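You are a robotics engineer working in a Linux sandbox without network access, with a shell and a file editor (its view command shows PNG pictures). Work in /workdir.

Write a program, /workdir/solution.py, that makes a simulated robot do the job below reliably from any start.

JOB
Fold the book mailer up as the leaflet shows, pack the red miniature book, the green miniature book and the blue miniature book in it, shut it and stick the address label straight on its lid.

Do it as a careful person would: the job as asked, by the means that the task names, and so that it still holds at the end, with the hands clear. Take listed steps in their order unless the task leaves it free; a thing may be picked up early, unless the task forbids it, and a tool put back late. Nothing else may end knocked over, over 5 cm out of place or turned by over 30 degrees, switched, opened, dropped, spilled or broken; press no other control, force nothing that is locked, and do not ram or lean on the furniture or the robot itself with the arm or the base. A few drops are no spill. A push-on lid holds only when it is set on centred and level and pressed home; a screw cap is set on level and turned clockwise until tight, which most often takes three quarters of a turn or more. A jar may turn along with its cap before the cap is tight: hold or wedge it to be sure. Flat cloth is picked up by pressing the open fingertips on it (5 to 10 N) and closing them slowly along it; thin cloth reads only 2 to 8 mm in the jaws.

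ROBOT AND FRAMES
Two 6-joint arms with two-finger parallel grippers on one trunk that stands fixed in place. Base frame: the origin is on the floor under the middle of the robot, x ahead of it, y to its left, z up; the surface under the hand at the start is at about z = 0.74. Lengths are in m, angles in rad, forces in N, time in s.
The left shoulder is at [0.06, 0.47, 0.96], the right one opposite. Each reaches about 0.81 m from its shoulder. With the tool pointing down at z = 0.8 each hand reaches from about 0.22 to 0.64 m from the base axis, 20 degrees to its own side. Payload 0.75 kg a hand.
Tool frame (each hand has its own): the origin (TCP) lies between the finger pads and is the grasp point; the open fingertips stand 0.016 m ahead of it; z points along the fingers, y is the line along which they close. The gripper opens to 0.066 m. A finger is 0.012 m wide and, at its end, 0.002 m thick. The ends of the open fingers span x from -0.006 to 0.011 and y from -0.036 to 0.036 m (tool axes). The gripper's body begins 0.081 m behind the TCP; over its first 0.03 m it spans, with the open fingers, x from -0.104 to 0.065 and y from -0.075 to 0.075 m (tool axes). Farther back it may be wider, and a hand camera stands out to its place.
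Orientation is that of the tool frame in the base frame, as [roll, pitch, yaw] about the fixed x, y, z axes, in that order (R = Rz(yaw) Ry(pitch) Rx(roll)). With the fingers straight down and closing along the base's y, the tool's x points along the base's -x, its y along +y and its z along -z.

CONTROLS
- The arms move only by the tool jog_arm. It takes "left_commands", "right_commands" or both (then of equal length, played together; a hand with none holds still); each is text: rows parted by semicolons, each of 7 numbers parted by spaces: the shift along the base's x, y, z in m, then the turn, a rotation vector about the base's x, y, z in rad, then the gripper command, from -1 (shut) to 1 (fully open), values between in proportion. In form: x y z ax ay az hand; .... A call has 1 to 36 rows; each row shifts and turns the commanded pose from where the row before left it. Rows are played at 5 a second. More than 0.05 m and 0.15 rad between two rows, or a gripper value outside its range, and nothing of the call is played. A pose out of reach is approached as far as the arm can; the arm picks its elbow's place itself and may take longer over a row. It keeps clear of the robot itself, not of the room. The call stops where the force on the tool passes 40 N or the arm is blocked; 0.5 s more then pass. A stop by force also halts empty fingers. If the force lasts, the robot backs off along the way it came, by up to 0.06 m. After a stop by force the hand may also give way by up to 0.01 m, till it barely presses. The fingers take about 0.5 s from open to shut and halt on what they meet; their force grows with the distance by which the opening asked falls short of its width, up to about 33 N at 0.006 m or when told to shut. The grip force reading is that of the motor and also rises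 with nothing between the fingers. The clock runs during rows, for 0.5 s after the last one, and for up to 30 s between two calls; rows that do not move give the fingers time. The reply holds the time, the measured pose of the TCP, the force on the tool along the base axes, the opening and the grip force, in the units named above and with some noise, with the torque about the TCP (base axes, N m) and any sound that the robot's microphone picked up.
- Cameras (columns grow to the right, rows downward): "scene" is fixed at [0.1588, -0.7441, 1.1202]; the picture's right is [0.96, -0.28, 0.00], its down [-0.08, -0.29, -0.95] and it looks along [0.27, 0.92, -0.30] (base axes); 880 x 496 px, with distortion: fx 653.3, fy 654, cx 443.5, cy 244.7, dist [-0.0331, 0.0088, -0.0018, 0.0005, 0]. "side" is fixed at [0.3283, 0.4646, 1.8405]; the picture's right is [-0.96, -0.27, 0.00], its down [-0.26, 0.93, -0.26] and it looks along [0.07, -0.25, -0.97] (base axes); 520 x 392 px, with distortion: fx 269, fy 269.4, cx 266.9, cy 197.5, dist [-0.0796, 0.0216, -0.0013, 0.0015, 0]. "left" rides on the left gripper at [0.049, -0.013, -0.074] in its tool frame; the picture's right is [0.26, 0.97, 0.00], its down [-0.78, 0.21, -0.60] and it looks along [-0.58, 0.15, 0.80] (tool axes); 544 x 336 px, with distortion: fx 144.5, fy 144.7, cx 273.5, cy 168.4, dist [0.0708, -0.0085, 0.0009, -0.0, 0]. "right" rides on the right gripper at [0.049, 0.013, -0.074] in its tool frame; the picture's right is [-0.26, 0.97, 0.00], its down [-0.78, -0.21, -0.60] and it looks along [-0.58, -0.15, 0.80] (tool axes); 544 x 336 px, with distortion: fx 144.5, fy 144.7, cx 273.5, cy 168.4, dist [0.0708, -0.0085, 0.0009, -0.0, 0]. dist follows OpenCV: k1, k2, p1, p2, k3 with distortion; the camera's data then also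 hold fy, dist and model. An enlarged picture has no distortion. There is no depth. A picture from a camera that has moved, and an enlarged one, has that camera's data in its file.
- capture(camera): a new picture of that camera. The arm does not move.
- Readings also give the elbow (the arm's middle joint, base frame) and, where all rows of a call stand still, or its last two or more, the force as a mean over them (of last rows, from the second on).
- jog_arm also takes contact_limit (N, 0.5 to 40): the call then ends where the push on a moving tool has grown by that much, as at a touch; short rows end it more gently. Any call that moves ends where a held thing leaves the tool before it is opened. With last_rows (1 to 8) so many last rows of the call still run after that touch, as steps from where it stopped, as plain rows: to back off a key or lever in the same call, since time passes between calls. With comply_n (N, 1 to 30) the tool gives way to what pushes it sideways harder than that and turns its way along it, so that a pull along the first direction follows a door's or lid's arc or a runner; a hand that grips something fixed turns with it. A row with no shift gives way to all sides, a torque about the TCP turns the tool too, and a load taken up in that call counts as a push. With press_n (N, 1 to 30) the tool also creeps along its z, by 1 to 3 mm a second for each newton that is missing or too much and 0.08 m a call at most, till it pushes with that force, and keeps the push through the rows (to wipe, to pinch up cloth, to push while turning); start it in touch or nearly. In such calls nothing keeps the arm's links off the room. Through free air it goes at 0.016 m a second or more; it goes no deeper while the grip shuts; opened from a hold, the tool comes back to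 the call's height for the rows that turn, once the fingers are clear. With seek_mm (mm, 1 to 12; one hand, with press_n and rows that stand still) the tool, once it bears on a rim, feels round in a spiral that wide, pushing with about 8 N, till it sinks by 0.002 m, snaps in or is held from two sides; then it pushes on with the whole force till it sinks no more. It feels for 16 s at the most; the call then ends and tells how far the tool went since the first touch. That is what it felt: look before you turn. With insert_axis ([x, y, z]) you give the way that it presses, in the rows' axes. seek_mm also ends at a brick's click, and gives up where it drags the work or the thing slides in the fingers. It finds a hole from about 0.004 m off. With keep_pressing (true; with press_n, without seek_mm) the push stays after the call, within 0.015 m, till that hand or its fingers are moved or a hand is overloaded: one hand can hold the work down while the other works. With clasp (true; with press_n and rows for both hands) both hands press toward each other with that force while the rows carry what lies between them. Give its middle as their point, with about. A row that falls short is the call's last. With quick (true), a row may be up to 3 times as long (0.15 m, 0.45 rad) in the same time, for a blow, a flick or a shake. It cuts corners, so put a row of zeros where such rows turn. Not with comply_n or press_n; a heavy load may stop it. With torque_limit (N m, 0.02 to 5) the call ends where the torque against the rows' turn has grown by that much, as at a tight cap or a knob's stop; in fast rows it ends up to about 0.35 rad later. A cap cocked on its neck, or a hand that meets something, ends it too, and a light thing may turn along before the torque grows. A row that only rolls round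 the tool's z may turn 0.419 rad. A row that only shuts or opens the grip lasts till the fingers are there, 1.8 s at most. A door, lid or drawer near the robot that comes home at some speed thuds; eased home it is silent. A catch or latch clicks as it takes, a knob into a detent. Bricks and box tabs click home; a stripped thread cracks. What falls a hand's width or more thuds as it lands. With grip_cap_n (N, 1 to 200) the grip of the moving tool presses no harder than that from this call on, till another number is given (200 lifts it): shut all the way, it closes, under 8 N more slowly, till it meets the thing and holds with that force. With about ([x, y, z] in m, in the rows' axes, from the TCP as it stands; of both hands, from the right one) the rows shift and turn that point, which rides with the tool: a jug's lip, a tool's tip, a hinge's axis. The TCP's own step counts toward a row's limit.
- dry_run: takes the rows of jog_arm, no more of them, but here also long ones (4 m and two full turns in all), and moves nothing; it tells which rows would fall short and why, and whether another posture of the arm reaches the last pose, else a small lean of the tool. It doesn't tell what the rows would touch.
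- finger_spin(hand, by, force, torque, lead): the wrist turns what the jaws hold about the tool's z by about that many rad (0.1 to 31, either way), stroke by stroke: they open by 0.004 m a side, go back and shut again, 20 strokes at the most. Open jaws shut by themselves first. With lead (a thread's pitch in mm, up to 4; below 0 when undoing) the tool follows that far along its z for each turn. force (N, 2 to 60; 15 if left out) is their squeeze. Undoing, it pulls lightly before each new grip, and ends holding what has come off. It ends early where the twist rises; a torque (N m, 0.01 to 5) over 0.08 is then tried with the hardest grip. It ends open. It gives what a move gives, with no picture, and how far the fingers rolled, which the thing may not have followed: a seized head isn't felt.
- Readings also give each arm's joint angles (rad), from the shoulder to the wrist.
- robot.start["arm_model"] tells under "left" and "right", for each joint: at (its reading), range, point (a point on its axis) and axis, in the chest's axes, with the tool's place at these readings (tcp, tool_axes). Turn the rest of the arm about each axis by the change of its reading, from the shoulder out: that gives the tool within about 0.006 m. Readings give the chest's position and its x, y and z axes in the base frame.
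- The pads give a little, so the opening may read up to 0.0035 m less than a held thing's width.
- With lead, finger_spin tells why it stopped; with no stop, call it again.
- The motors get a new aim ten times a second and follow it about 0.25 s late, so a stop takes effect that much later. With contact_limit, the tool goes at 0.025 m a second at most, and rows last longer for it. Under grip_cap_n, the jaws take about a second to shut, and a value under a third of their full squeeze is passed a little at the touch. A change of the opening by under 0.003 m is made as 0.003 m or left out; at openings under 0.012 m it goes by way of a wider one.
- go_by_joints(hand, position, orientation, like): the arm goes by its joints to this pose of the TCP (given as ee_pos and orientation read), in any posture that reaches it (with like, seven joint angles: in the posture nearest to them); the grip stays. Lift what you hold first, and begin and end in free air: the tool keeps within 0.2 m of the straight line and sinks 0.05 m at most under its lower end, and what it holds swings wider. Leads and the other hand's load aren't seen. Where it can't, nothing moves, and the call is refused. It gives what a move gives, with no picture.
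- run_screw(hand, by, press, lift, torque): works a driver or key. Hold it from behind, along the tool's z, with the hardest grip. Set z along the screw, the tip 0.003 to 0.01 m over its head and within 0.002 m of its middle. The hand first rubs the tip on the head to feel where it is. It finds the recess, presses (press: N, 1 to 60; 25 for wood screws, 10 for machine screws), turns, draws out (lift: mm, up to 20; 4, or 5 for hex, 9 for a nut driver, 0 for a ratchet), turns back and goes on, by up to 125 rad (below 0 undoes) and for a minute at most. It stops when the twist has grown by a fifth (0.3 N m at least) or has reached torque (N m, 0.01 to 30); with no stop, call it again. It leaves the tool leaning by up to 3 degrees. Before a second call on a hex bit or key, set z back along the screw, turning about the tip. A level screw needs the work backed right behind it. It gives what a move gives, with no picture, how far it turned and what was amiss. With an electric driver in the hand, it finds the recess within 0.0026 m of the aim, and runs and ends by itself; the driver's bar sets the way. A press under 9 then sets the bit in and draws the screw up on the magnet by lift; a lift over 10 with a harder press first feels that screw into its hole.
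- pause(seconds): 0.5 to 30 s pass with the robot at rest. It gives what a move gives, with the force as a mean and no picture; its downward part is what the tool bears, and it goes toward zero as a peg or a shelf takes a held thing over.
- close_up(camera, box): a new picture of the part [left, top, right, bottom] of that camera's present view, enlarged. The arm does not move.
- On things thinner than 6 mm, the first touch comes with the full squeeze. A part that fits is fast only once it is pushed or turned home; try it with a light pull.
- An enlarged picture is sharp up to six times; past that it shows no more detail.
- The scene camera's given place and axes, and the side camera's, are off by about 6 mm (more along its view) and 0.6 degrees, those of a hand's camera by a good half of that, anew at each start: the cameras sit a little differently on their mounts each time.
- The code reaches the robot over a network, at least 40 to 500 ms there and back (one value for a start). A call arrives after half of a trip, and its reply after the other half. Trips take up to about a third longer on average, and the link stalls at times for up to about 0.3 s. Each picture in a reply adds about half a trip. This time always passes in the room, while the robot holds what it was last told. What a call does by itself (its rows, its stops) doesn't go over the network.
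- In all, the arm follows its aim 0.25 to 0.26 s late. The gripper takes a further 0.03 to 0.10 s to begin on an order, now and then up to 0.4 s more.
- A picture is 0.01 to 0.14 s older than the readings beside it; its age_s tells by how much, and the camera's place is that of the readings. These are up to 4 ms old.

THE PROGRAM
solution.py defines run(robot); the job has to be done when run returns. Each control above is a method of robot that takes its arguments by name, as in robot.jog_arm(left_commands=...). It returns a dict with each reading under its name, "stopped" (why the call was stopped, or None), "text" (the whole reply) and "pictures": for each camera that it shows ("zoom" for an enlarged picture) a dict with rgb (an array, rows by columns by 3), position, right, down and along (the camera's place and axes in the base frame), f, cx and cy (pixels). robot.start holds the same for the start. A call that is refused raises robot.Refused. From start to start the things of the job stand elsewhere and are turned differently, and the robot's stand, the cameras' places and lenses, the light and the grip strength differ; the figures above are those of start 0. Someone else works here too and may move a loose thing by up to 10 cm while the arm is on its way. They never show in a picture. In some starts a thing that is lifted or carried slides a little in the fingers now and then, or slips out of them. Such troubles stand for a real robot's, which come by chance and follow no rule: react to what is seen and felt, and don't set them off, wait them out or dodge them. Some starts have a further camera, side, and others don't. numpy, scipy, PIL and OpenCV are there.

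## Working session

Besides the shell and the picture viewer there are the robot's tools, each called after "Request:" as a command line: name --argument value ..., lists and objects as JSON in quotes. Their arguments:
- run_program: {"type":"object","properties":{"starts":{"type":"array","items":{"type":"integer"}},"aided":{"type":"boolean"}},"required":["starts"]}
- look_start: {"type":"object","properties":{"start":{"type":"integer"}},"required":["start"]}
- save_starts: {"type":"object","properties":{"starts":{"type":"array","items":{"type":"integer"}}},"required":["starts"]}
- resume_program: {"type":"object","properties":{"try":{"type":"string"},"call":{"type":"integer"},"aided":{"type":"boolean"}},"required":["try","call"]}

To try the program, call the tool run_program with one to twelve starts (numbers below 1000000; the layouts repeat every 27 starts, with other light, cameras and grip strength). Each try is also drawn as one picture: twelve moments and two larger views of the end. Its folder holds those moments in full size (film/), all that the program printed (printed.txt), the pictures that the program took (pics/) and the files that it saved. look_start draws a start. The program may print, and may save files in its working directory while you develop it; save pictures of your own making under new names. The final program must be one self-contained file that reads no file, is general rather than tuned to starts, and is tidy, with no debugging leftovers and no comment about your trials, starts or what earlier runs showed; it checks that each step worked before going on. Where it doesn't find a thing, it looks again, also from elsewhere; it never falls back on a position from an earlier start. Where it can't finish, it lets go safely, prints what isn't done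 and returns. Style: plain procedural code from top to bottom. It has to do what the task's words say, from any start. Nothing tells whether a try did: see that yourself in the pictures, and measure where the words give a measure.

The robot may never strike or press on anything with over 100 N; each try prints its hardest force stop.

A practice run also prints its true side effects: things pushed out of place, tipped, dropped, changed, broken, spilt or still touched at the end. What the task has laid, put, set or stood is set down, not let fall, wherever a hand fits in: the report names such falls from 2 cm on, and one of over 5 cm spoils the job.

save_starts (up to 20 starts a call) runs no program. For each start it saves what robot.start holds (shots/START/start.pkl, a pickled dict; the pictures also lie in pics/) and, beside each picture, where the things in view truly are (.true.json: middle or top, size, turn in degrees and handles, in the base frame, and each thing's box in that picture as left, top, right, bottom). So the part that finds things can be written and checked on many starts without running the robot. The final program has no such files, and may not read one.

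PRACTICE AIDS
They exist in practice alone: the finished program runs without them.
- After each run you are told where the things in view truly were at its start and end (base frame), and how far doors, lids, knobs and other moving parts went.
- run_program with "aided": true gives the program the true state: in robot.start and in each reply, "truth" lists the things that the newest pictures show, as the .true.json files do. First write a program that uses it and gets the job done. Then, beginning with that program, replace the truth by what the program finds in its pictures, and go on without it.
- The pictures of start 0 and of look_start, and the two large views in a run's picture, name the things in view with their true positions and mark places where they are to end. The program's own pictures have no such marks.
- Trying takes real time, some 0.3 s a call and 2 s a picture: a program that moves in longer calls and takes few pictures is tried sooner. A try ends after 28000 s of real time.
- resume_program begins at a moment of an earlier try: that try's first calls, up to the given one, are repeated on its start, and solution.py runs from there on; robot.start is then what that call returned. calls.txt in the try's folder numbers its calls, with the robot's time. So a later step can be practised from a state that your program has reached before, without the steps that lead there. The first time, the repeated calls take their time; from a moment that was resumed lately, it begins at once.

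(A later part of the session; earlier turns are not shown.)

```bash
cd /workdir && cat dev/a_head.py dev/b_arm.py dev/c_shape.py
```

```text
import re

import numpy as np
import cv2
from scipy.ndimage import map_coordinates
from scipy.optimize import least_squares, minimize
from scipy.spatial import cKDTree
from scipy.spatial.transform import Rotation

MM = 0.001
TABLE = 0.74
HANDS = ('left', 'right')
SIDE = {'left': -1, 'right': 1}
OTHER = {'left': 'right', 'right': 'left'}
UP = np.array([0.0, 0.0, 1.0])


class Trouble(Exception):
    """A step that could not be completed."""


def turn(vector):
    """Rotation matrix of a rotation vector."""
    return cv2.Rodrigues(np.array(vector, float))[0]


def turn_of(matrix):
    return Rotation.from_matrix(matrix).as_rotvec()


def about_z(angle):
    return turn([0, 0, angle])


def unit(v):
    v = np.asarray(v, float)
    return v / np.linalg.norm(v, axis=-1, keepdims=True)


def cross(a, b):
    return a[..., [1, 2, 0]] * b[..., [2, 0, 1]] - a[..., [2, 0, 1]] * b[..., [1, 2, 0]]


# ---------------------------------------------------------------- arms

JOINTS = [0, 1, 3, 4, 5, 6]
TIP = np.array([0.0035, 0.0, 0.017])
OPEN = 0.066
FRICTION = np.radians([0.22, 0.75, 0.5, 0.2, 0.25, 0.2])
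SAG = np.radians([0.0, 0.125, 0.06, 0.2, 0.2, 0.0])
STIFFNESS = np.array([72.0, 235.0, 275.0, 45.0, 108.0, 10.0])
PIVOT = np.array([0.35, 0.0, TABLE])
FREE = np.zeros(3)
FULL_GRIP = 200
NO_LOAD = np.zeros((0, 4))
S = {}


def chain(hand, q):
    """Tool pose, joint points and joint axes that the motors' angles q stand for."""
    m = S['model'][hand]
    R, t, points, axes = np.eye(3), np.zeros(3), [], []
    for a, p, dq in zip(m['axis'], m['point'], q - m['at']):
        axes.append(R @ a)
        points.append(R @ p + t)
        r = turn(a * dq)
        t, R = t + R @ (p - r @ p), R @ r
    return R @ m['tcp'] + t, R @ m['tool'], np.array(points), np.array(axes)


def solve(hand, p, R, q):
    """Motor angles near q for a read pose; None where it is out of reach."""
    q = q.copy()
    for _ in range(60):
        P, Q, points, axes = chain(hand, q)
        e = np.r_[p - P, 0.2 * turn_of(R @ Q.T)]
        if np.abs(e).max() < 2e-6:
            return q
        J = np.c_[cross(axes, P - points), 0.2 * axes].T
        dq = np.linalg.solve(J.T @ J + 1e-7 * np.eye(6), J.T @ e)
        q += dq * min(1.0, 0.3 / np.abs(dq).max())
    return None


def true_pose(hand, q, cal=None):
    """Tool pose at the motor angles q, corrected by the calibration."""
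    cal = S['cal'][hand] if cal is None else cal
    p, R = chain(hand, q + cal[:6])[:2]
    B = turn(cal[9:12])
    return B @ (p - PIVOT) + PIVOT + cal[6:9], B @ R


def true_solve(hand, p, R, q):
    cal = S['cal'][hand]
    B = turn(cal[9:12])
    q = solve(hand, B.T @ (p - PIVOT - cal[6:9]) + PIVOT, B.T @ R, q + cal[:6])
    if q is None:
        return None
    q -= cal[:6]
    low, high = S['model'][hand]['range'].T
    return q if np.all((q > low + 0.03) & (q < high - 0.03)) else None


def weight_torque(hand, q):
    p, R, points, axes = chain(hand, q)
    masses = [(0.8, (points[1] + points[2]) / 2, 1), (0.85, points[3], 2), (0.25, points[4], 3),
              (0.7, p - 0.11 * R[:, 2] - 0.015 * R[:, 0], 5)]
    torque = np.zeros(6)
    for mass, centre, last in masses:
        torque[:last + 1] += (cross(centre - points, -9.8 * mass * UP) * axes).sum(1)[:last + 1]
    return torque


def take_readings(reply):
    S['reply'] = reply
    for hand in HANDS:
        p = np.array(reply[hand + '_ee_pos'])
        R = Rotation.from_euler('xyz', reply[hand + '_orientation']).as_matrix()
        q = np.array(reply[hand + '_joint angles'])[JOINTS]
        fine = solve(hand, p, R, q)
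        S['q'][hand] = fine if fine is not None and np.abs(fine - q).max() < 0.01 else q
        S['read'][hand] = (p, R)


def start_arms(robot):
    start = robot.start
    S.update(robot=robot, model={}, q={}, read={}, aim={}, command={}, way={}, trim={}, cal={}, grip={}, cap={}, push={},
             load={}, pinch={}, held={}, reset=set(), unsure=set(), clicks=0)
    for hand in HANDS:
        m = start['arm_model'][hand]
        U, _, V = np.linalg.svd(np.array(m['tool_axes']).T)
        chest = np.array(start['chest position']).round(3)
        S['model'][hand] = dict(axis=unit(np.array(m['axis'])[JOINTS]), point=np.array(m['point'])[JOINTS] + chest,
                                at=np.array(m['at'])[JOINTS], range=np.array(m['range'])[JOINTS],
                                tcp=np.array(m['tcp']) + chest, tool=U @ V)
        S['cal'][hand] = np.zeros(18)
        S['way'][hand] = np.zeros(6)
        S['trim'][hand] = np.zeros((2, 6))
        S['grip'][hand], S['cap'][hand], S['push'][hand], S['load'][hand] = OPEN, FULL_GRIP, FREE, NO_LOAD
    take_readings(start)


def jump(hand, q):
    """Go to the motor angles q by the joints, through free air."""
    p, R = chain(hand, q)[:2]
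    like = np.zeros(7)
    like[JOINTS] = q
    take_readings(S['robot'].go_by_joints(hand=hand, position=p.tolist(), like=like.tolist(),
                                          orientation=Rotation.from_matrix(R).as_euler('xyz').tolist()))
    S['command'][hand], S['aim'][hand] = (p, R), q.copy()
    S['way'][hand] = np.zeros(6)


def levers(hand, q):
    """Joint torques for each newton that the fingertips push with, along the base's axes."""
    p, R, points, axes = chain(hand, q)
    return cross(axes, p + R @ TIP - points)


def lead(hand, q, way, push):
    """How far the command has to lead the angles q against weight and friction, and to push."""
    trim = S['trim'][hand]
    return (-SAG * weight_torque(hand, q) + way * FRICTION + (trim[1] * (1 + way) + trim[0] * (1 - way)) / 2
            + levers(hand, q) @ push / STIFFNESS)


def row_text(hand, q, gap, push):
    """One row of a jog, from where the command stands to the motor angles q."""
    S['way'][hand] = np.clip(S['way'][hand] + (q - S['aim'][hand]) / np.radians(0.08), -1, 1)
    p, R = chain(hand, q + lead(hand, q, S['way'][hand], push))[:2]
    p0, R0 = S['command'][hand]
    shift, spin = p - p0, turn_of(R @ R0.T)
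    part = 1 / max(1.0, np.linalg.norm(shift) / 0.049, np.linalg.norm(spin) / 0.149)
    shift, spin = (shift * part).round(6), (spin * part).round(6)
    S['command'][hand], S['aim'][hand] = (p0 + shift, turn(spin) @ R0), q
    S['grip'][hand], S['push'][hand] = gap, push
    return ' '.join('%.6f' % x for x in [*shift, *spin, 2 * gap / OPEN - 1])


def play(tracks, **options):
    """Play rows of (motor angles, opening, push) for one hand or both; returns why it stopped, or None."""
    count, first = max(len(rows) for rows in tracks.values()), 0
    while first < count:
        part = range(first, min(count, first + 36))
        playing = dict(tracks)
        for hand in S['reset'] if not options else ():
            playing.setdefault(hand, [(S['aim'][hand], S['grip'][hand], S['push'][hand])])
        reply = S['robot'].jog_arm(**{hand + '_commands': ';'.join(row_text(hand, *rows[min(k, len(rows) - 1)]) for k in part)
                                      for hand, rows in playing.items()}, **options)
        take_readings(reply)
        S['clicks'] += 'click' in reply['text']
        S['reset'] -= set(playing)
        short = [hand for hand in playing if hand + ' hand out of reach' in reply['text']]
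        why = reply['stopped'] or (short and 'the %s hand falls short' % short[0]) or None
        for hand in (HANDS if reply['stopped'] else short):
            S['command'][hand] = S['read'][hand]
            S['unsure'].add(hand)
            if hand in tracks or hand in short:
                S['aim'][hand], S['way'][hand], S['push'][hand] = S['q'][hand].copy(), np.zeros(6), FREE
            else:
                S['reset'].add(hand)
        if why and 'left the tool' in why:
            first += int(re.search(r'row (\d+)', why).group(1))
            first -= first == count and len(part) > 1
        elif why:
            return why
        else:
            first += 36
    return None


def recover(hand):
    """In free air after a stop: give the arm a command that is known exactly."""
    if hand in S['unsure']:
        q = S['q'][hand].copy()
        try:
            jump(hand, q + lead(hand, q, np.zeros(6), FREE))
        except S['robot'].Refused as refusal:
            print('   refused', refusal)
            return
        S['aim'][hand], S['push'][hand] = q, FREE
        S['unsure'].discard(hand)


def settle(hands, within=0.7 * MM, tries=3):
    """In free air: correct the commands until the hands stand where they were sent."""
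    for attempt in range(tries + 1):
        late = {}
        for hand in hands:
            aim, q = S['aim'][hand], S['q'][hand]
            miss = aim - q
            for j in np.flatnonzero(np.abs(S['way'][hand]) > 0.99):
                S['trim'][hand][int(S['way'][hand][j] > 0), j] += np.clip(0.7 * miss[j], -0.006, 0.006)
            if np.linalg.norm(chain(hand, aim)[0] - chain(hand, q)[0]) > within and attempt < tries:
                S['way'][hand] = np.where(np.abs(miss) > np.radians(0.06), np.sign(miss), S['way'][hand])
                late[hand] = [(aim, S['grip'][hand], FREE)] * 2
        if not late or play(late):
            return


def glide(hand, poses, speed=0.04, spin=0.5):
    """Rows that lead in straight lines through true tool poses (place, axes, opening, push), at speed m/s."""
    q = S['aim'][hand]
    p0, R0 = true_pose(hand, q)
    gap0, push0 = S['grip'][hand], S['push'][hand]
    rows = []
    for p, R, gap, push in poses:
        swing = turn_of(R @ R0.T)
        n = max(1, int(np.ceil(5 * max(np.linalg.norm(p - p0) / speed, np.linalg.norm(swing) / spin,
                                       np.linalg.norm(push - push0) / 30) - 0.01)))
        for f in np.arange(1, n + 1) / n:
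            q = true_solve(hand, p0 + f * (p - p0), turn(f * swing) @ R0, q)
            if q is None:
                raise Trouble('the %s hand cannot reach %s' % (hand, np.round(p, 3)))
            rows.append((q, gap0 + f * (gap - gap0), push0 + f * (push - push0)))
        p0, R0, gap0, push0 = p, R, gap, push
    return rows


def posture(hand, p, R):
    """Motor angles for a true tool pose, with the wrist bent downward."""
    shoulder = S['model'][hand]['point'][1]
    wrist = p - 0.2 * R[:, 2] - shoulder
    best = None
    for roll in (0.0, 1.3, -1.3):
        for twist in (0.0, 2.0, -2.0):
            seed = np.array([np.arctan2(wrist[1], wrist[0]) * SIDE[hand], 0.3, 1.4, roll, 1.0, twist])
            q = true_solve(hand, p, R, seed)
            if q is not None and q[4] > 0 and (best is None or abs(q[3]) < abs(best[3]) - 0.01):
                best = q
        if best is not None:
            return best
    raise Trouble('the %s hand cannot reach %s' % (hand, np.round(p, 3)))


def swing(hand, q0, q1, gap):
    """Rows through free air: the tool goes straight while the wrist's joints turn evenly."""
    p0, p = true_pose(hand, q0)[0], true_pose(hand, q1)[0]
    fine = []
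    for f in np.linspace(0, 1, 25):
        q = q0 + f * (q1 - q0)
        for _ in range(3):
            P, _, points, axes = chain(hand, q)
            J = cross(axes, P - points)[:3].T
            e = p0 + f * (p - p0) - true_pose(hand, q)[0]
            q[:3] += np.linalg.solve(J.T @ J + 1e-4 * np.eye(3), J.T @ e)
        fine.append(q)
    fine = np.array(fine)
    poses = [chain(hand, q)[:2] for q in fine]
    cost = [max(np.linalg.norm(b[0] - a[0]) / 0.03, np.linalg.norm(turn_of(b[1] @ a[1].T)) / 0.125, np.abs(dq).max() / 0.2)
            for a, b, dq in zip(poses, poses[1:], np.diff(fine, axis=0))]
    run = np.r_[0, np.cumsum(cost)] + np.arange(25) * 1e-6
    n = int(np.ceil(run[-1]))
    marks = np.r_[np.arange(1, n) / n, 1 - 0.4 / n, 1 - 0.1 / n, 1] * run[-1]
    return [(np.array([np.interp(m, run, fine[:, j]) for j in range(6)]), gap, FREE) for m in marks]


def pointing(azimuth, lean, roll=0.0):
    """Tool axes: fingers down, leaning toward the azimuth, rolled about themselves (degrees)."""
    a, l, r = np.radians([azimuth, lean, roll])
    return about_z(a) @ turn([0, -l, 0]) @ np.diag([-1.0, 1.0, -1.0]) @ about_z(r)


# ---------------------------------------------------------------- the mailer's shape

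HALF = 1.5 * MM


def make_panels():
    """The die-cut's panels, flat: u to the right, v toward the lid, in the card's middle plane."""
    panels = {}

    def add(name, parent, pivot, axis, outline):
        panels[name] = dict(parent=parent, pivot=np.array([*pivot, 0]) * MM, axis=np.array(axis, float),
                            outline=np.array(outline, float) * MM)

    def mirrored(half):
        return half + [(-u, v) for u, v in half[::-1]]

    notch = [(10.8 * np.cos(a), -114.3 + 11 * np.sin(a)) for a in np.radians([0, 30, 60, 88])]
    corner = [(64.3 + 23 * np.sin(a), 248 + 23 * np.cos(a)) for a in np.radians([0, 22.5, 45, 67.5, 90])]
    add('base', None, (0, 51.5), (-1, 0, 0), mirrored([(103.2, 51.5), (103.2, -51.5)]))
    add('front', 'base', (0, -51.5), (-1, 0, 0), mirrored([(100.2, -51.5), (100.2, -114.3)] + notch))
    add('back', 'base', (0, 51.5), (1, 0, 0), mirrored([(100.2, 114.6), (100.2, 51.5)]))
    add('lid', 'back', (0, 114.6), (1, 0, 0), mirrored([(92.3, 214.3), (92.3, 114.6)]))
    add('tuck', 'lid', (0, 214.3), (1, 0, 0), mirrored(corner + [(87.3, 214.3)]))
    ear = [(100, 112.6), (122.8, 111), (147.3, 96.7), (147.3, 59.3), (143.4, 55), (100, 54.2)]
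    for side, s in SIDE.items():
        for name, parent, outline in [
                ('back ear', 'back', ear),
                ('front ear', 'front', [(u, -v) for u, v in ear[::-1]]),
                ('outer', 'base', [(103.2, 51.5), (110, 52.9), (166.4, 52.9), (166.4, -52.9), (110, -52.9), (103.2, -51.5)]),
                ('top', side + ' outer', [(166.4, 48.7), (173.1, 48.7), (173.1, -48.7), (166.4, -48.7)]),
                ('inner', side + ' top', [(173.1, 48.6), (234.2, 45.7), (234.2, -45.7), (173.1, -48.6)]),
                ('wing', 'lid', [(92.1, 207.8), (146, 188.8), (146, 160), (138.4, 148), (128.5, 135), (118.6, 126.3),
                                 (110.2, 121.4), (100.2, 118.2), (92.1, 117.4)])]:
            add(side + ' ' + name, parent, (s * outline[0][0], 0), (0, -s, 0), [(s * u, v) for u, v in outline][::s])
    return panels


PANELS = make_panels()


def panel_frames(folds):
    """For each panel, the rotation and shift that take its flat points to where the folds put them."""
    frames = {}
    for name, panel in PANELS.items():
        R, t = frames.get(panel['parent'], (np.eye(3), np.zeros(3)))
        r = turn(panel['axis'] * np.radians(folds.get(name, 0.0)))
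        frames[name] = (R @ r, t + R @ (panel['pivot'] - r @ panel['pivot']))
    return frames


def box_frame(place=None):
    x, y, yaw = S['box'] if place is None else place
    return np.array([x, y, TABLE + HALF]), about_z(yaw)


def panel_points(outline, step=10 * MM):
    """Points that cover a flat panel."""
    x, y = np.meshgrid(*[np.arange(a, b, step) for a, b in zip(outline.min(0), outline.max(0))])
    inside = [p for p in np.c_[x.ravel(), y.ravel()] if cv2.pointPolygonTest(outline.astype('f4'), tuple(p), False) > 0]
    edges = [a + f * (b - a) for a, b in zip(outline, np.roll(outline, -1, 0))
             for f in np.arange(0, 1, step / np.linalg.norm(b - a))]
    return np.pad(np.array(inside + edges), ((0, 0), (0, 1)))


def panel_chart():
    """Which panel lies at each millimetre of the flat blank, whose base is at the chart's middle."""
    chart = np.full((601, 601), -1, 'i2')
    for k, panel in enumerate(PANELS.values()):
        cv2.fillPoly(chart, [np.round((panel['outline'] / MM + 300) * 16).astype('i4')], k, shift=4)
    return chart


def panel_edges():
    """Points along the panels' edges: place, outward normal, own panel, and the panel beyond (-1 for none)."""
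    edges = []
    for k, panel in enumerate(PANELS.values()):
        for a, b in zip(panel['outline'], np.roll(panel['outline'], -1, 0)):
            n = max(1, int(np.linalg.norm(b - a) / (4 * MM)))
            out = unit([a[1] - b[1], b[0] - a[0]])
            for x in a + (np.arange(n)[:, None] + 0.5) / n * (b - a):
                beyond = max(CHART[tuple(np.round(x / MM + d * out + 300).astype(int)[::-1])] for d in (2, 4))
                edges.append(([*x, 0], [*out, 0], k, beyond))
    return [np.array(column) for column in zip(*edges)]


def riders(name):
    """The panels that a crease carries along."""
    return [name] + [rider for child, panel in PANELS.items() if panel['parent'] == name for rider in riders(child)]


COVER = {name: panel_points(panel['outline']) for name, panel in PANELS.items()}
CHART = panel_chart()
EDGE, EDGE_OUT, EDGE_PANEL, EDGE_BEYOND = panel_edges()
CARRIES = np.array([[other in riders(name) for other in PANELS] for name in PANELS])


def card_points(folds):
    """Points all over the folded mailer, in its own axes."""
    return np.concatenate([COVER[name] @ R.T + t for name, (R, t) in panel_frames(folds).items()])
```

```bash
cd /workdir && cat dev/d_way.py dev/g_find.py
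```

```text
# ---------------------------------------------------------------- ways through free air

FINGER_BALLS = np.array([(3.5, 1.5, 13, 5), (3.5, 5, 2, 9), (2, 10, -14, 15), (0, 14, -38, 23), (0, 14, -62, 24)]) * MM
HAND_BALLS = np.array([(0, y, -86, 25) for y in (-58, -29, 0, 29, 58)] + [
    (54, 0, -80, 27), (-55, 0, -115, 33), (-88, 0, -115, 33), (0, 0, -130, 50), (0, 0, -190, 38)]) * MM
ROBOT_STAND = dict(place=np.array([-0.13, 0.0, 0.0]), size=np.array([0.6, 1.6, 0.09]))


def tool_balls(gap):
    """The fingers and the gripper's body as balls in the tool's axes: x, y, z, radius."""
    finger = FINGER_BALLS + [0, gap / 2, 0, 0]
    return np.r_[finger, finger * [1, -1, 1, 1], HAND_BALLS]


def balls(hand, q, gap):
    """The hand with what it holds and the forearm as balls: middles and radii."""
    p, R = true_pose(hand, q)
    joints = chain(hand, q)[2]
    local = np.r_[tool_balls(gap), S['load'][hand]]
    forearm = joints[2] + np.linspace(0, 0.85, 7)[:, None] * (joints[4] - joints[2])
    return np.r_[p + local[:, :3] @ R.T, forearm], np.r_[local[:, 3], [0.032] * 7]


def to_thing(points, thing):
    """Distances of points from an upright box that stands on the table."""
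    x, y, yaw = thing['place']
    d = np.abs((points - [x, y, TABLE]) @ about_z(yaw)) - thing['size'] * [0.5, 0.5, 1]
    return np.linalg.norm(np.maximum(d, 0), axis=-1) + np.minimum(d.max(-1), 0)


def clearances(hand, rows):
    """For each row, how far the arm is from the mailer, the other arm, the table and what stands there."""
    middles, radii = map(np.array, zip(*[balls(hand, q, gap) for q, gap, _ in rows]))
    other, sizes = balls(OTHER[hand], S['aim'].get(OTHER[hand], S['q'][OTHER[hand]]), S['grip'][OTHER[hand]])
    o, B = box_frame()
    card = card_points(S['folds']) @ B.T + o
    gaps = [cKDTree(card).query(middles)[0] - 3 * MM, middles[..., 2] - TABLE, to_thing(middles, ROBOT_STAND) - 10 * MM,
            (np.linalg.norm(middles[..., None, :] - other, axis=-1) - sizes).min(-1) - 5 * MM]
    return (np.min(gaps + [to_thing(middles, thing) for thing in S['things'].values()], 0) - radii).min(1)


def route(hand, p, R, gap=None):
    """Rows to a tool pose: straight if that is clear, else by way of places higher up or farther out."""
    gap = S['grip'][hand] if gap is None else gap
    q0, q1 = S['aim'][hand], posture(hand, p, R)
    ends = clearances(hand, [(q0, S['grip'][hand], FREE), (q1, gap, FREE)])

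    def asides(q):
        P, Q = true_pose(hand, q)
        out = np.array([0, -SIDE[hand], 0.3])
        ways = [(0.0, q)]
        for shift in (0.04 * UP, -0.05 * Q[:, 2], 0.09 * UP, 0.1 * out, 0.15 * UP, 0.1 * out + 0.1 * UP, 0.2 * out,
                      0.18 * out + 0.14 * UP, 0.08 * UP - [0.08, 0, 0]):
            ways.append((np.linalg.norm(shift), true_solve(hand, P + shift, Q, q)))
        return [(length, aside) for length, aside in ways if aside is not None and aside[4] > 0.05]

    def margin(rows, first, last):
        """The least room to spare, where less is asked close to the ends of the way."""
        places = np.array([chain(hand, q)[0] for q, _, _ in rows])
        asked = [15 * MM + 0 * places[:, 0]]
        for q, room, counts in ((q0, ends[0], first), (q1, ends[1], last)):
            asked += [room - 3 * MM + 0.15 * np.linalg.norm(places - chain(hand, q)[0], axis=1)] * counts
        return (clearances(hand, rows) - np.min(asked, 0)).min()

    best = (-np.inf, None)
    for _, a, b in sorted(((da + db, a, b) for da, a in asides(q0) for db, b in asides(q1)), key=lambda way: way[0]):
        stops = [q0] + [a] * (a is not q0) + [b] * (b is not q1) + [q1]
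        rows = [row for start, end in zip(stops, stops[1:]) for row in swing(hand, start, end, gap)]
        room = margin(rows, 1, 1)
        if room > best[0] + 1 * MM:
            best = (room, rows)
        if room >= 0:
            break
    if best[0] < 0:
        print('   tight route', hand, best[0] / MM, ends / MM)
    return best[1]


def go(targets, exact=False):
    """Move the hands one after the other through free air to (place, axes[, opening])."""
    for hand, target in targets.items():
        recover(hand)
        stopped = play({hand: route(hand, *target[:3])})
        if stopped:
            raise Trouble(stopped)
    if exact:
        settle(list(targets))


def move(hand, *poses, **pace):
    """Lead a hand in straight lines through poses."""
    stopped = play({hand: glide(hand, poses, **pace)})
    if stopped:
        raise Trouble(stopped)


def press(hand, *poses, **pace):
    """Lead a hand through poses that press on something; a stop by force only shows that it presses."""
    play({hand: glide(hand, poses, **pace)})


def jaws(hand):
    return S['reply'][hand + '_finger_gap'] / MM


def limit_grip(hand, force):
    if S['cap'][hand] != force:
        play({hand: [(S['aim'][hand], S['grip'][hand], S['push'][hand])]}, grip_cap_n=force)
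        S['cap'][hand] = force


def drawn_back(target, by):
    """A pose drawn back along the fingers by so many mm."""
    return target[0] - by * MM * target[1][:, 2], target[1], target[2], FREE


def aimed(hand):
    return (*true_pose(hand, S['aim'][hand]), S['grip'][hand], FREE)


def withdraw(hand, by):
    move(hand, drawn_back(aimed(hand), by), speed=0.12)


def unload(*hands, rise=18):
    """Take the push off the fingertips, then lift them straight up."""
    rows = {}
    for hand in hands:
        p, R, gap, _ = aimed(hand)
        p = np.r_[true_pose(hand, S['q'][hand])[0][:2], p[2]]
        rows[hand] = glide(hand, [(p + height * MM * UP, R, gap, FREE) for height in (0, 4, rise)], 0.1)
    play(rows)


def let_go(hand, gap=40, by=60):
    """Take the push off, open the fingers and draw them back."""
    p, R, grip, _ = aimed(hand)
    move(hand, (p, R, grip, FREE), *[(p, R, gap * MM, FREE)] * 3)
    S['pinch'].pop(hand, None)
    withdraw(hand, by)


# ---------------------------------------------------------------- poses on the mailer
# Steps are written for the right hand, in mm from the middle of the base, and mirrored for the left.


def own_side(hand, place=None):
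    """The mailer's origin on the table and its axes, mirrored so that u points to this hand's side."""
    o, B = box_frame(place)
    return o - HALF * UP, B * [SIDE[hand], 1, 1]


def pose(hand, point, axes, gap=0.0, finger=0, push=(0, 0, 0), place=None):
    """Tool pose with the fingertips (or one of them) at a point (u, v, height) on the hand's own side."""
    o, B = own_side(hand, place)
    R = B @ axes
    return (o + B @ np.array(point, float) * MM - R @ (TIP + [0, finger * gap * MM / 2, 0]), R * [1, SIDE[hand], 1],
            gap * MM, B @ np.array(push, float))


def tip_of(hand, target, finger=0):
    o, B = own_side(hand)
    return B.T @ (target[0] + target[1] @ (TIP + [0, SIDE[hand] * finger * target[2] / 2, 0]) - o) / MM


def tip(hand, finger=0):
    """Where the fingertips (or one of them) are: u, v and height in mm, on the hand's own side."""
    return tip_of(hand, (*true_pose(hand, S['q'][hand]), S['grip'][hand]), finger)


def lower_finger(axes):
    return -np.sign(axes[2, 1])


def swung(name, angle, point):
    """Where a point (u, v, height in mm) of the flat blank gets to as one crease folds, and the turn."""
    panel = PANELS[name]
    r, pivot = turn(panel['axis'] * np.radians(angle)), (panel['pivot'] + HALF * UP) / MM
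    return pivot + r @ (np.array(point, float) - pivot), r


def facing(along, closing):
    """Tool axes with the fingers along one direction and closing as nearly as possible along another."""
    z = unit(along)
    x = unit(cross(np.asarray(closing, float), z))
    return np.array([x, cross(z, x), z]).T


def follow(hand, path, start, end, finger=0, speed=0.05, within=1.0, stray=None):
    """Lead a fingertip along path(angle) until it has truly come to the end; False if it does not."""
    goal = tip_of(hand, path(end), finger)
    tangent = tip_of(hand, path(end + 0.5), finger) - tip_of(hand, path(end - 0.5), finger)
    aim = end
    for _ in range(5):
        move(hand, *[path(a) for a in np.linspace(start, aim, 2 + int(abs(aim - start) / 6))[1:]], speed=speed)
        miss = goal - tip(hand, finger)
        lag = miss @ tangent / (tangent @ tangent)
        if stray is not None and miss @ stray < -1:
            return False
        if lag < within:
            return True
        start, aim = aim, min(aim + 1.3 * lag, end + 35)
    return lag < 3 * within


# ---------------------------------------------------------------- finding the mailer, however it is folded

NAMES = list(PANELS)
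FOLD_RANGE = {'base': (0, 60), 'back': (0, 120), 'front': (0, 120), 'lid': (-20, 96), 'tuck': (-20, 100), 'wing': (-28, 125), 'outer': (0, 95)}
FOLD_SPREAD = 1.2
VIEW_SPREAD = np.r_[[0.5 * MM] * 3, np.radians([0.14] * 3)]


def make_view(pic, doubt=1):
    """A picture made ready for fitting the mailer to it."""
    mark_card(pic)
    height, width = pic['card'].shape
    p, R = camera_pose(pic)
    xy = np.stack(np.meshgrid(np.arange(3, width, 7), np.arange(3, height, 7)), -1).reshape(-1, 2)
    depth = arm_depth(pic)
    grain = 2 * MM * pic['f'] / max(np.linalg.norm(box_frame()[0] - p), 0.2)
    slopes = [cv2.Sobel(image, cv2.CV_32F, *order) / 8 for image in (pic['light'] / 0.05, pic['card'] / 0.3) for order in ((1, 0), (0, 1))]
    tensor = [cv2.GaussianBlur(slopes[a] * slopes[b] + slopes[a + 2] * slopes[b + 2], (0, 0), max(grain, 1.2)) for a, b in ((0, 0), (0, 1), (1, 1))]
    return dict(pic=pic, p=p, R=R, doubt=doubt, depth=depth, grain=max(grain, 1.5), tensor=tensor, rays=rays(pic, xy),
                card=pic['card'][xy[:, 1], xy[:, 0]], arms=depth[xy[:, 1], xy[:, 0]])


def placed_frames(place, folds):
    """The panels' rotations and shifts in the base frame."""
    o, B = box_frame(place)
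    R, t = map(np.array, zip(*panel_frames(folds).values()))
    return B @ R, t @ B.T + o


def cast(frames, origin, directions):
    """For each ray, the distance to the first panel that it meets (9 for none), and that panel."""
    R, t = frames
    start, d = np.einsum('kji,kj->ki', R, origin - t), directions @ R
    reach = -start[:, None, 2] / (d[..., 2] + 1e-12)
    cells = np.clip((start[:, None, :2] + reach[..., None] * d[..., :2]) / MM + 300.5, 0, 600).astype(int)
    reach = np.where((CHART[cells[..., 1], cells[..., 0]] == np.arange(len(R))[:, None]) & (reach > 0), reach, 9)
    return reach.min(0), reach.argmin(0)


def seen_edges(view, frames):
    """The panels' edges that the camera would see: points, panels, pixels, normals, and which lie against the room."""
    pic, p, R = view['pic'], view['p'], view['R']
    axes = frames[0][EDGE_PANEL]
    points, out = (axes @ EDGE[..., None])[..., 0] + frames[1][EDGE_PANEL], (axes @ EDGE_OUT[..., None])[..., 0]
    distance = np.linalg.norm(points - p, axis=1)
    ray, face = (points - p) / distance[:, None], axes[..., 2]
    aside = unit(cross(cross(out, face), ray))
    aside *= np.sign((aside * out).sum(1))[:, None]
    x = pixels(pic, ray @ R)
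    keep = np.flatnonzero((np.abs((ray * face).sum(1)) > 0.12) & (ray @ R[:, 2] > 0.4) & (distance > 0.03)
                          & (sample(view['depth'], x) > distance))
    points, ray, aside, face, distance = points[keep], ray[keep], aside[keep], face[keep], distance[keep]
    inside = cast(frames, p, unit(points - MM * aside - p))[0]
    outside, beyond = cast(frames, p, unit(points + 3.5 * MM * aside - p))
    outline = outside == 9
    apart = (outside > distance + 8 * MM) & (EDGE_BEYOND[keep] < 0) & (beyond != EDGE_PANEL[keep])
    seen = (inside > distance - 7 * MM) & (outline | apart)
    points = points + outline[:, None] * HALF * face * np.sign((face * aside).sum(1))[:, None]
    c = (points[seen] - p) @ R
    x = pixels(pic, c)
    across = unit(pixels(pic, c + cross(aside, ray)[seen] @ R * MM) - x + 1e-9)[:, ::-1] * [-1, 1]
    across *= np.sign(((pixels(pic, c + aside[seen] @ R * MM) - x) * across).sum(1))[:, None]
    return points[seen], EDGE_PANEL[keep][seen], x, across, outline[seen]


def likeness(views, place, folds, edges=True):
    """How well the mailer so placed and folded covers card and no table, with its edges on those of the pictures."""
    frames, score = placed_frames(place, folds), 0.0
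    for view in views:
        covered = cast(frames, view['p'], view['rays'] @ view['R'].T)[0] < view['arms']
        card = view['card'][covered]
        score += np.minimum(card, 0.6 * card).sum() * 49 / (2 * view['grain']) ** 2
        if edges:
            _, _, x, across, _ = seen_edges(view, frames)
            a, b, c = [sample(image, x, np.nan) for image in view['tensor']]
            strength = a * across[:, 0] ** 2 + 2 * b * across[:, 0] * across[:, 1] + c * across[:, 1] ** 2
            score += np.nansum(2 * strength / (strength + a + c - strength + 0.5) - 0.8)
    return score


def shift_search(views, place, folds, steps):
    """Shift and turn the mailer while that makes it match the pictures better; place and score."""
    best = likeness(views, place, folds, False)
    for step in steps:
        moves = [sign * step * MM * np.array(way) for way in ((1, 0, 0), (0, 1, 0), (0, 0, 8)) for sign in (1, -1)]
        for _ in range(8):
            scores = [likeness(views, place + m, folds, False) for m in moves]
            if max(scores) <= best + 1:
                break
            best, place = max(scores), place + moves[np.argmax(scores)]
    return place, best


def fold_search(views, place, folds, name):
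    """The folds with one crease set to the angle that matches the pictures best."""
    angles = np.arange(*FOLD_RANGE.get(name.split()[-1], (-48, 125 if name in S['swept'] else 10)), 4.0)
    tries = [{**folds, name: angle} for angle in np.r_[folds.get(name, 0.0), angles]]
    if name.endswith('outer'):
        top, inner = name.replace('outer', 'top'), name.replace('outer', 'inner')
        tries += [{**folds, name: a, top: b, inner: c} for a, b, c in [(0, 0, 0), (90, 90, 90)] + [
            (a, b, c) for a in range(25, 90, 8) for b, c in ((10, 0), (30, 0), (45, 10), (40, 25), (50, 45))]]
    return max(tries, key=lambda trial: likeness(views, place, trial) + 3 * (trial is tries[0]))


def edge_fit(views, place, folds, loose, spans, within=20 * MM):
    """Draw the mailer's edges onto those of the pictures: place, folds, and how much of its outline was found there."""
    spread = np.r_[within, within, 8 * within, [np.radians(15 if name in loose else 0.01 if name == 'base' else FOLD_SPREAD) for name in NAMES],
                   np.concatenate([VIEW_SPREAD * view['doubt'] for view in views])]
    start = np.r_[place, np.radians([folds.get(name, 0.0) for name in NAMES]), np.zeros(6 * len(views))]
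    x, count = start.copy(), 3 + len(NAMES)
    for span in spans:
        frames = placed_frames(x[:3], dict(zip(NAMES, np.degrees(x[3:count]))))
        hinges = (frames[0] @ np.array([panel['axis'] for panel in PANELS.values()])[..., None])[..., 0]
        pivots = (frames[0] @ np.array([panel['pivot'] for panel in PANELS.values()])[..., None])[..., 0] + frames[1]
        parts = []
        for k, view in enumerate(views):
            own = slice(count + 6 * k, count + 6 * k + 6)
            pic, p, R = view['pic'], view['p'] + x[own][:3], turn(x[own][3:]) @ view['R']
            points, panels, xy, across, outline = seen_edges({**view, 'p': p, 'R': R}, frames)
            reach = int(np.ceil(span * view['grain'] / 2))
            light = edge_profile(pic['light'], xy, across, reach + 0.5)
            card = edge_profile(pic['card'], xy, across, reach + 3)
            step = np.nan_to_num(np.abs(light[:, 2:] - light[:, :-2]) * 100 * (np.minimum(card[:, 12:], card[:, :-12]) > -0.3))
            near = np.exp(-0.5 * np.linspace(-1, 1, step.shape[1]) ** 2)
            miss, strength = strongest(np.where(outline[:, None], outline_drop(pic, xy, across, reach), step) * near, reach)
            told = outline & (np.abs(card[:, [2 * reach, 2 * reach + 12]]).min(1) > 0.3)
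            slope = np.stack([((pixels(pic, (points + e - p) @ R) - xy) * across).sum(1) / 1e-5 for e in np.eye(3) * 1e-5], 1)
            J = np.zeros((len(points), len(x)))
            J[:, :2], J[:, 2] = slope[:, :2], cross(points - [*x[:2], 0], slope)[:, 2]
            J[:, 3:count] = (cross(points[:, None] - pivots, slope[:, None]) * hinges).sum(2) * CARRIES[:, panels].T
            J[:, own] = -np.c_[slope, cross(points - p, slope)]
            scale = np.maximum(np.linalg.norm(slope, axis=1) * MM, 0.7)
            parts.append((J / scale[:, None], miss / scale, (strength > 2) * np.where(outline, 0.5, 0.15), told))
        J, miss, weight, told = map(np.concatenate, zip(*parts))
        step = np.zeros(len(x))
        for part in (1, 0.7, 0.5, 0.4, 0.3):
            w = weight / (1 + ((miss - J @ step) / max(span * part, 1.5)) ** 2) ** 2
            step = np.linalg.solve((J.T * w) @ J + np.diag(spread ** -2), (J.T * w) @ miss - (x - start) / spread ** 2)
        x += step
    found = int((told & (w > 0.12)).sum())
    return x[:3], dict(zip(NAMES, np.degrees(x[3:count]))), found, found / max(told.sum(), 1)


def fit_mailer(views, place, folds, loose):
    """Place and folds that match the pictures, starting from a guess; also how many outline points agree, and their share."""
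    place = shift_search(views, place, folds, (12, 6, 3))[0]
    if loose:
        place = edge_fit(views, place, folds, (), (10, 6, 4))[0]
    for _ in range(2):
        before = folds
        for name in loose:
            folds = fold_search(views, place, folds, name)
        if all(abs(folds[name] - before.get(name, 0)) < 10 for name in loose):
            break
        place = edge_fit(views, shift_search(views, place, folds, (6, 3))[0], folds, (), (8, 5))[0]
    return edge_fit(views, place, folds, loose, (10, 7, 5, 4, 3))


def search_mailer(views, place, folds, loose):
    """The best fit from guesses all round a place."""
    steps = np.arange(-0.125, 0.13, 0.025)
    guesses = place + np.stack(np.meshgrid(steps, steps, np.radians([-22, 0, 22])), -1).reshape(-1, 3)
    best = np.argsort([-likeness(views, guess, folds, False) for guess in guesses])[:3]
    return max((fit_mailer(views, guess, folds, loose) for guess in guesses[best]), key=lambda fit: likeness(views, *fit[:2]))


def agrees(fit, share):
    return fit[2] >= 30 and fit[3] >= share
```

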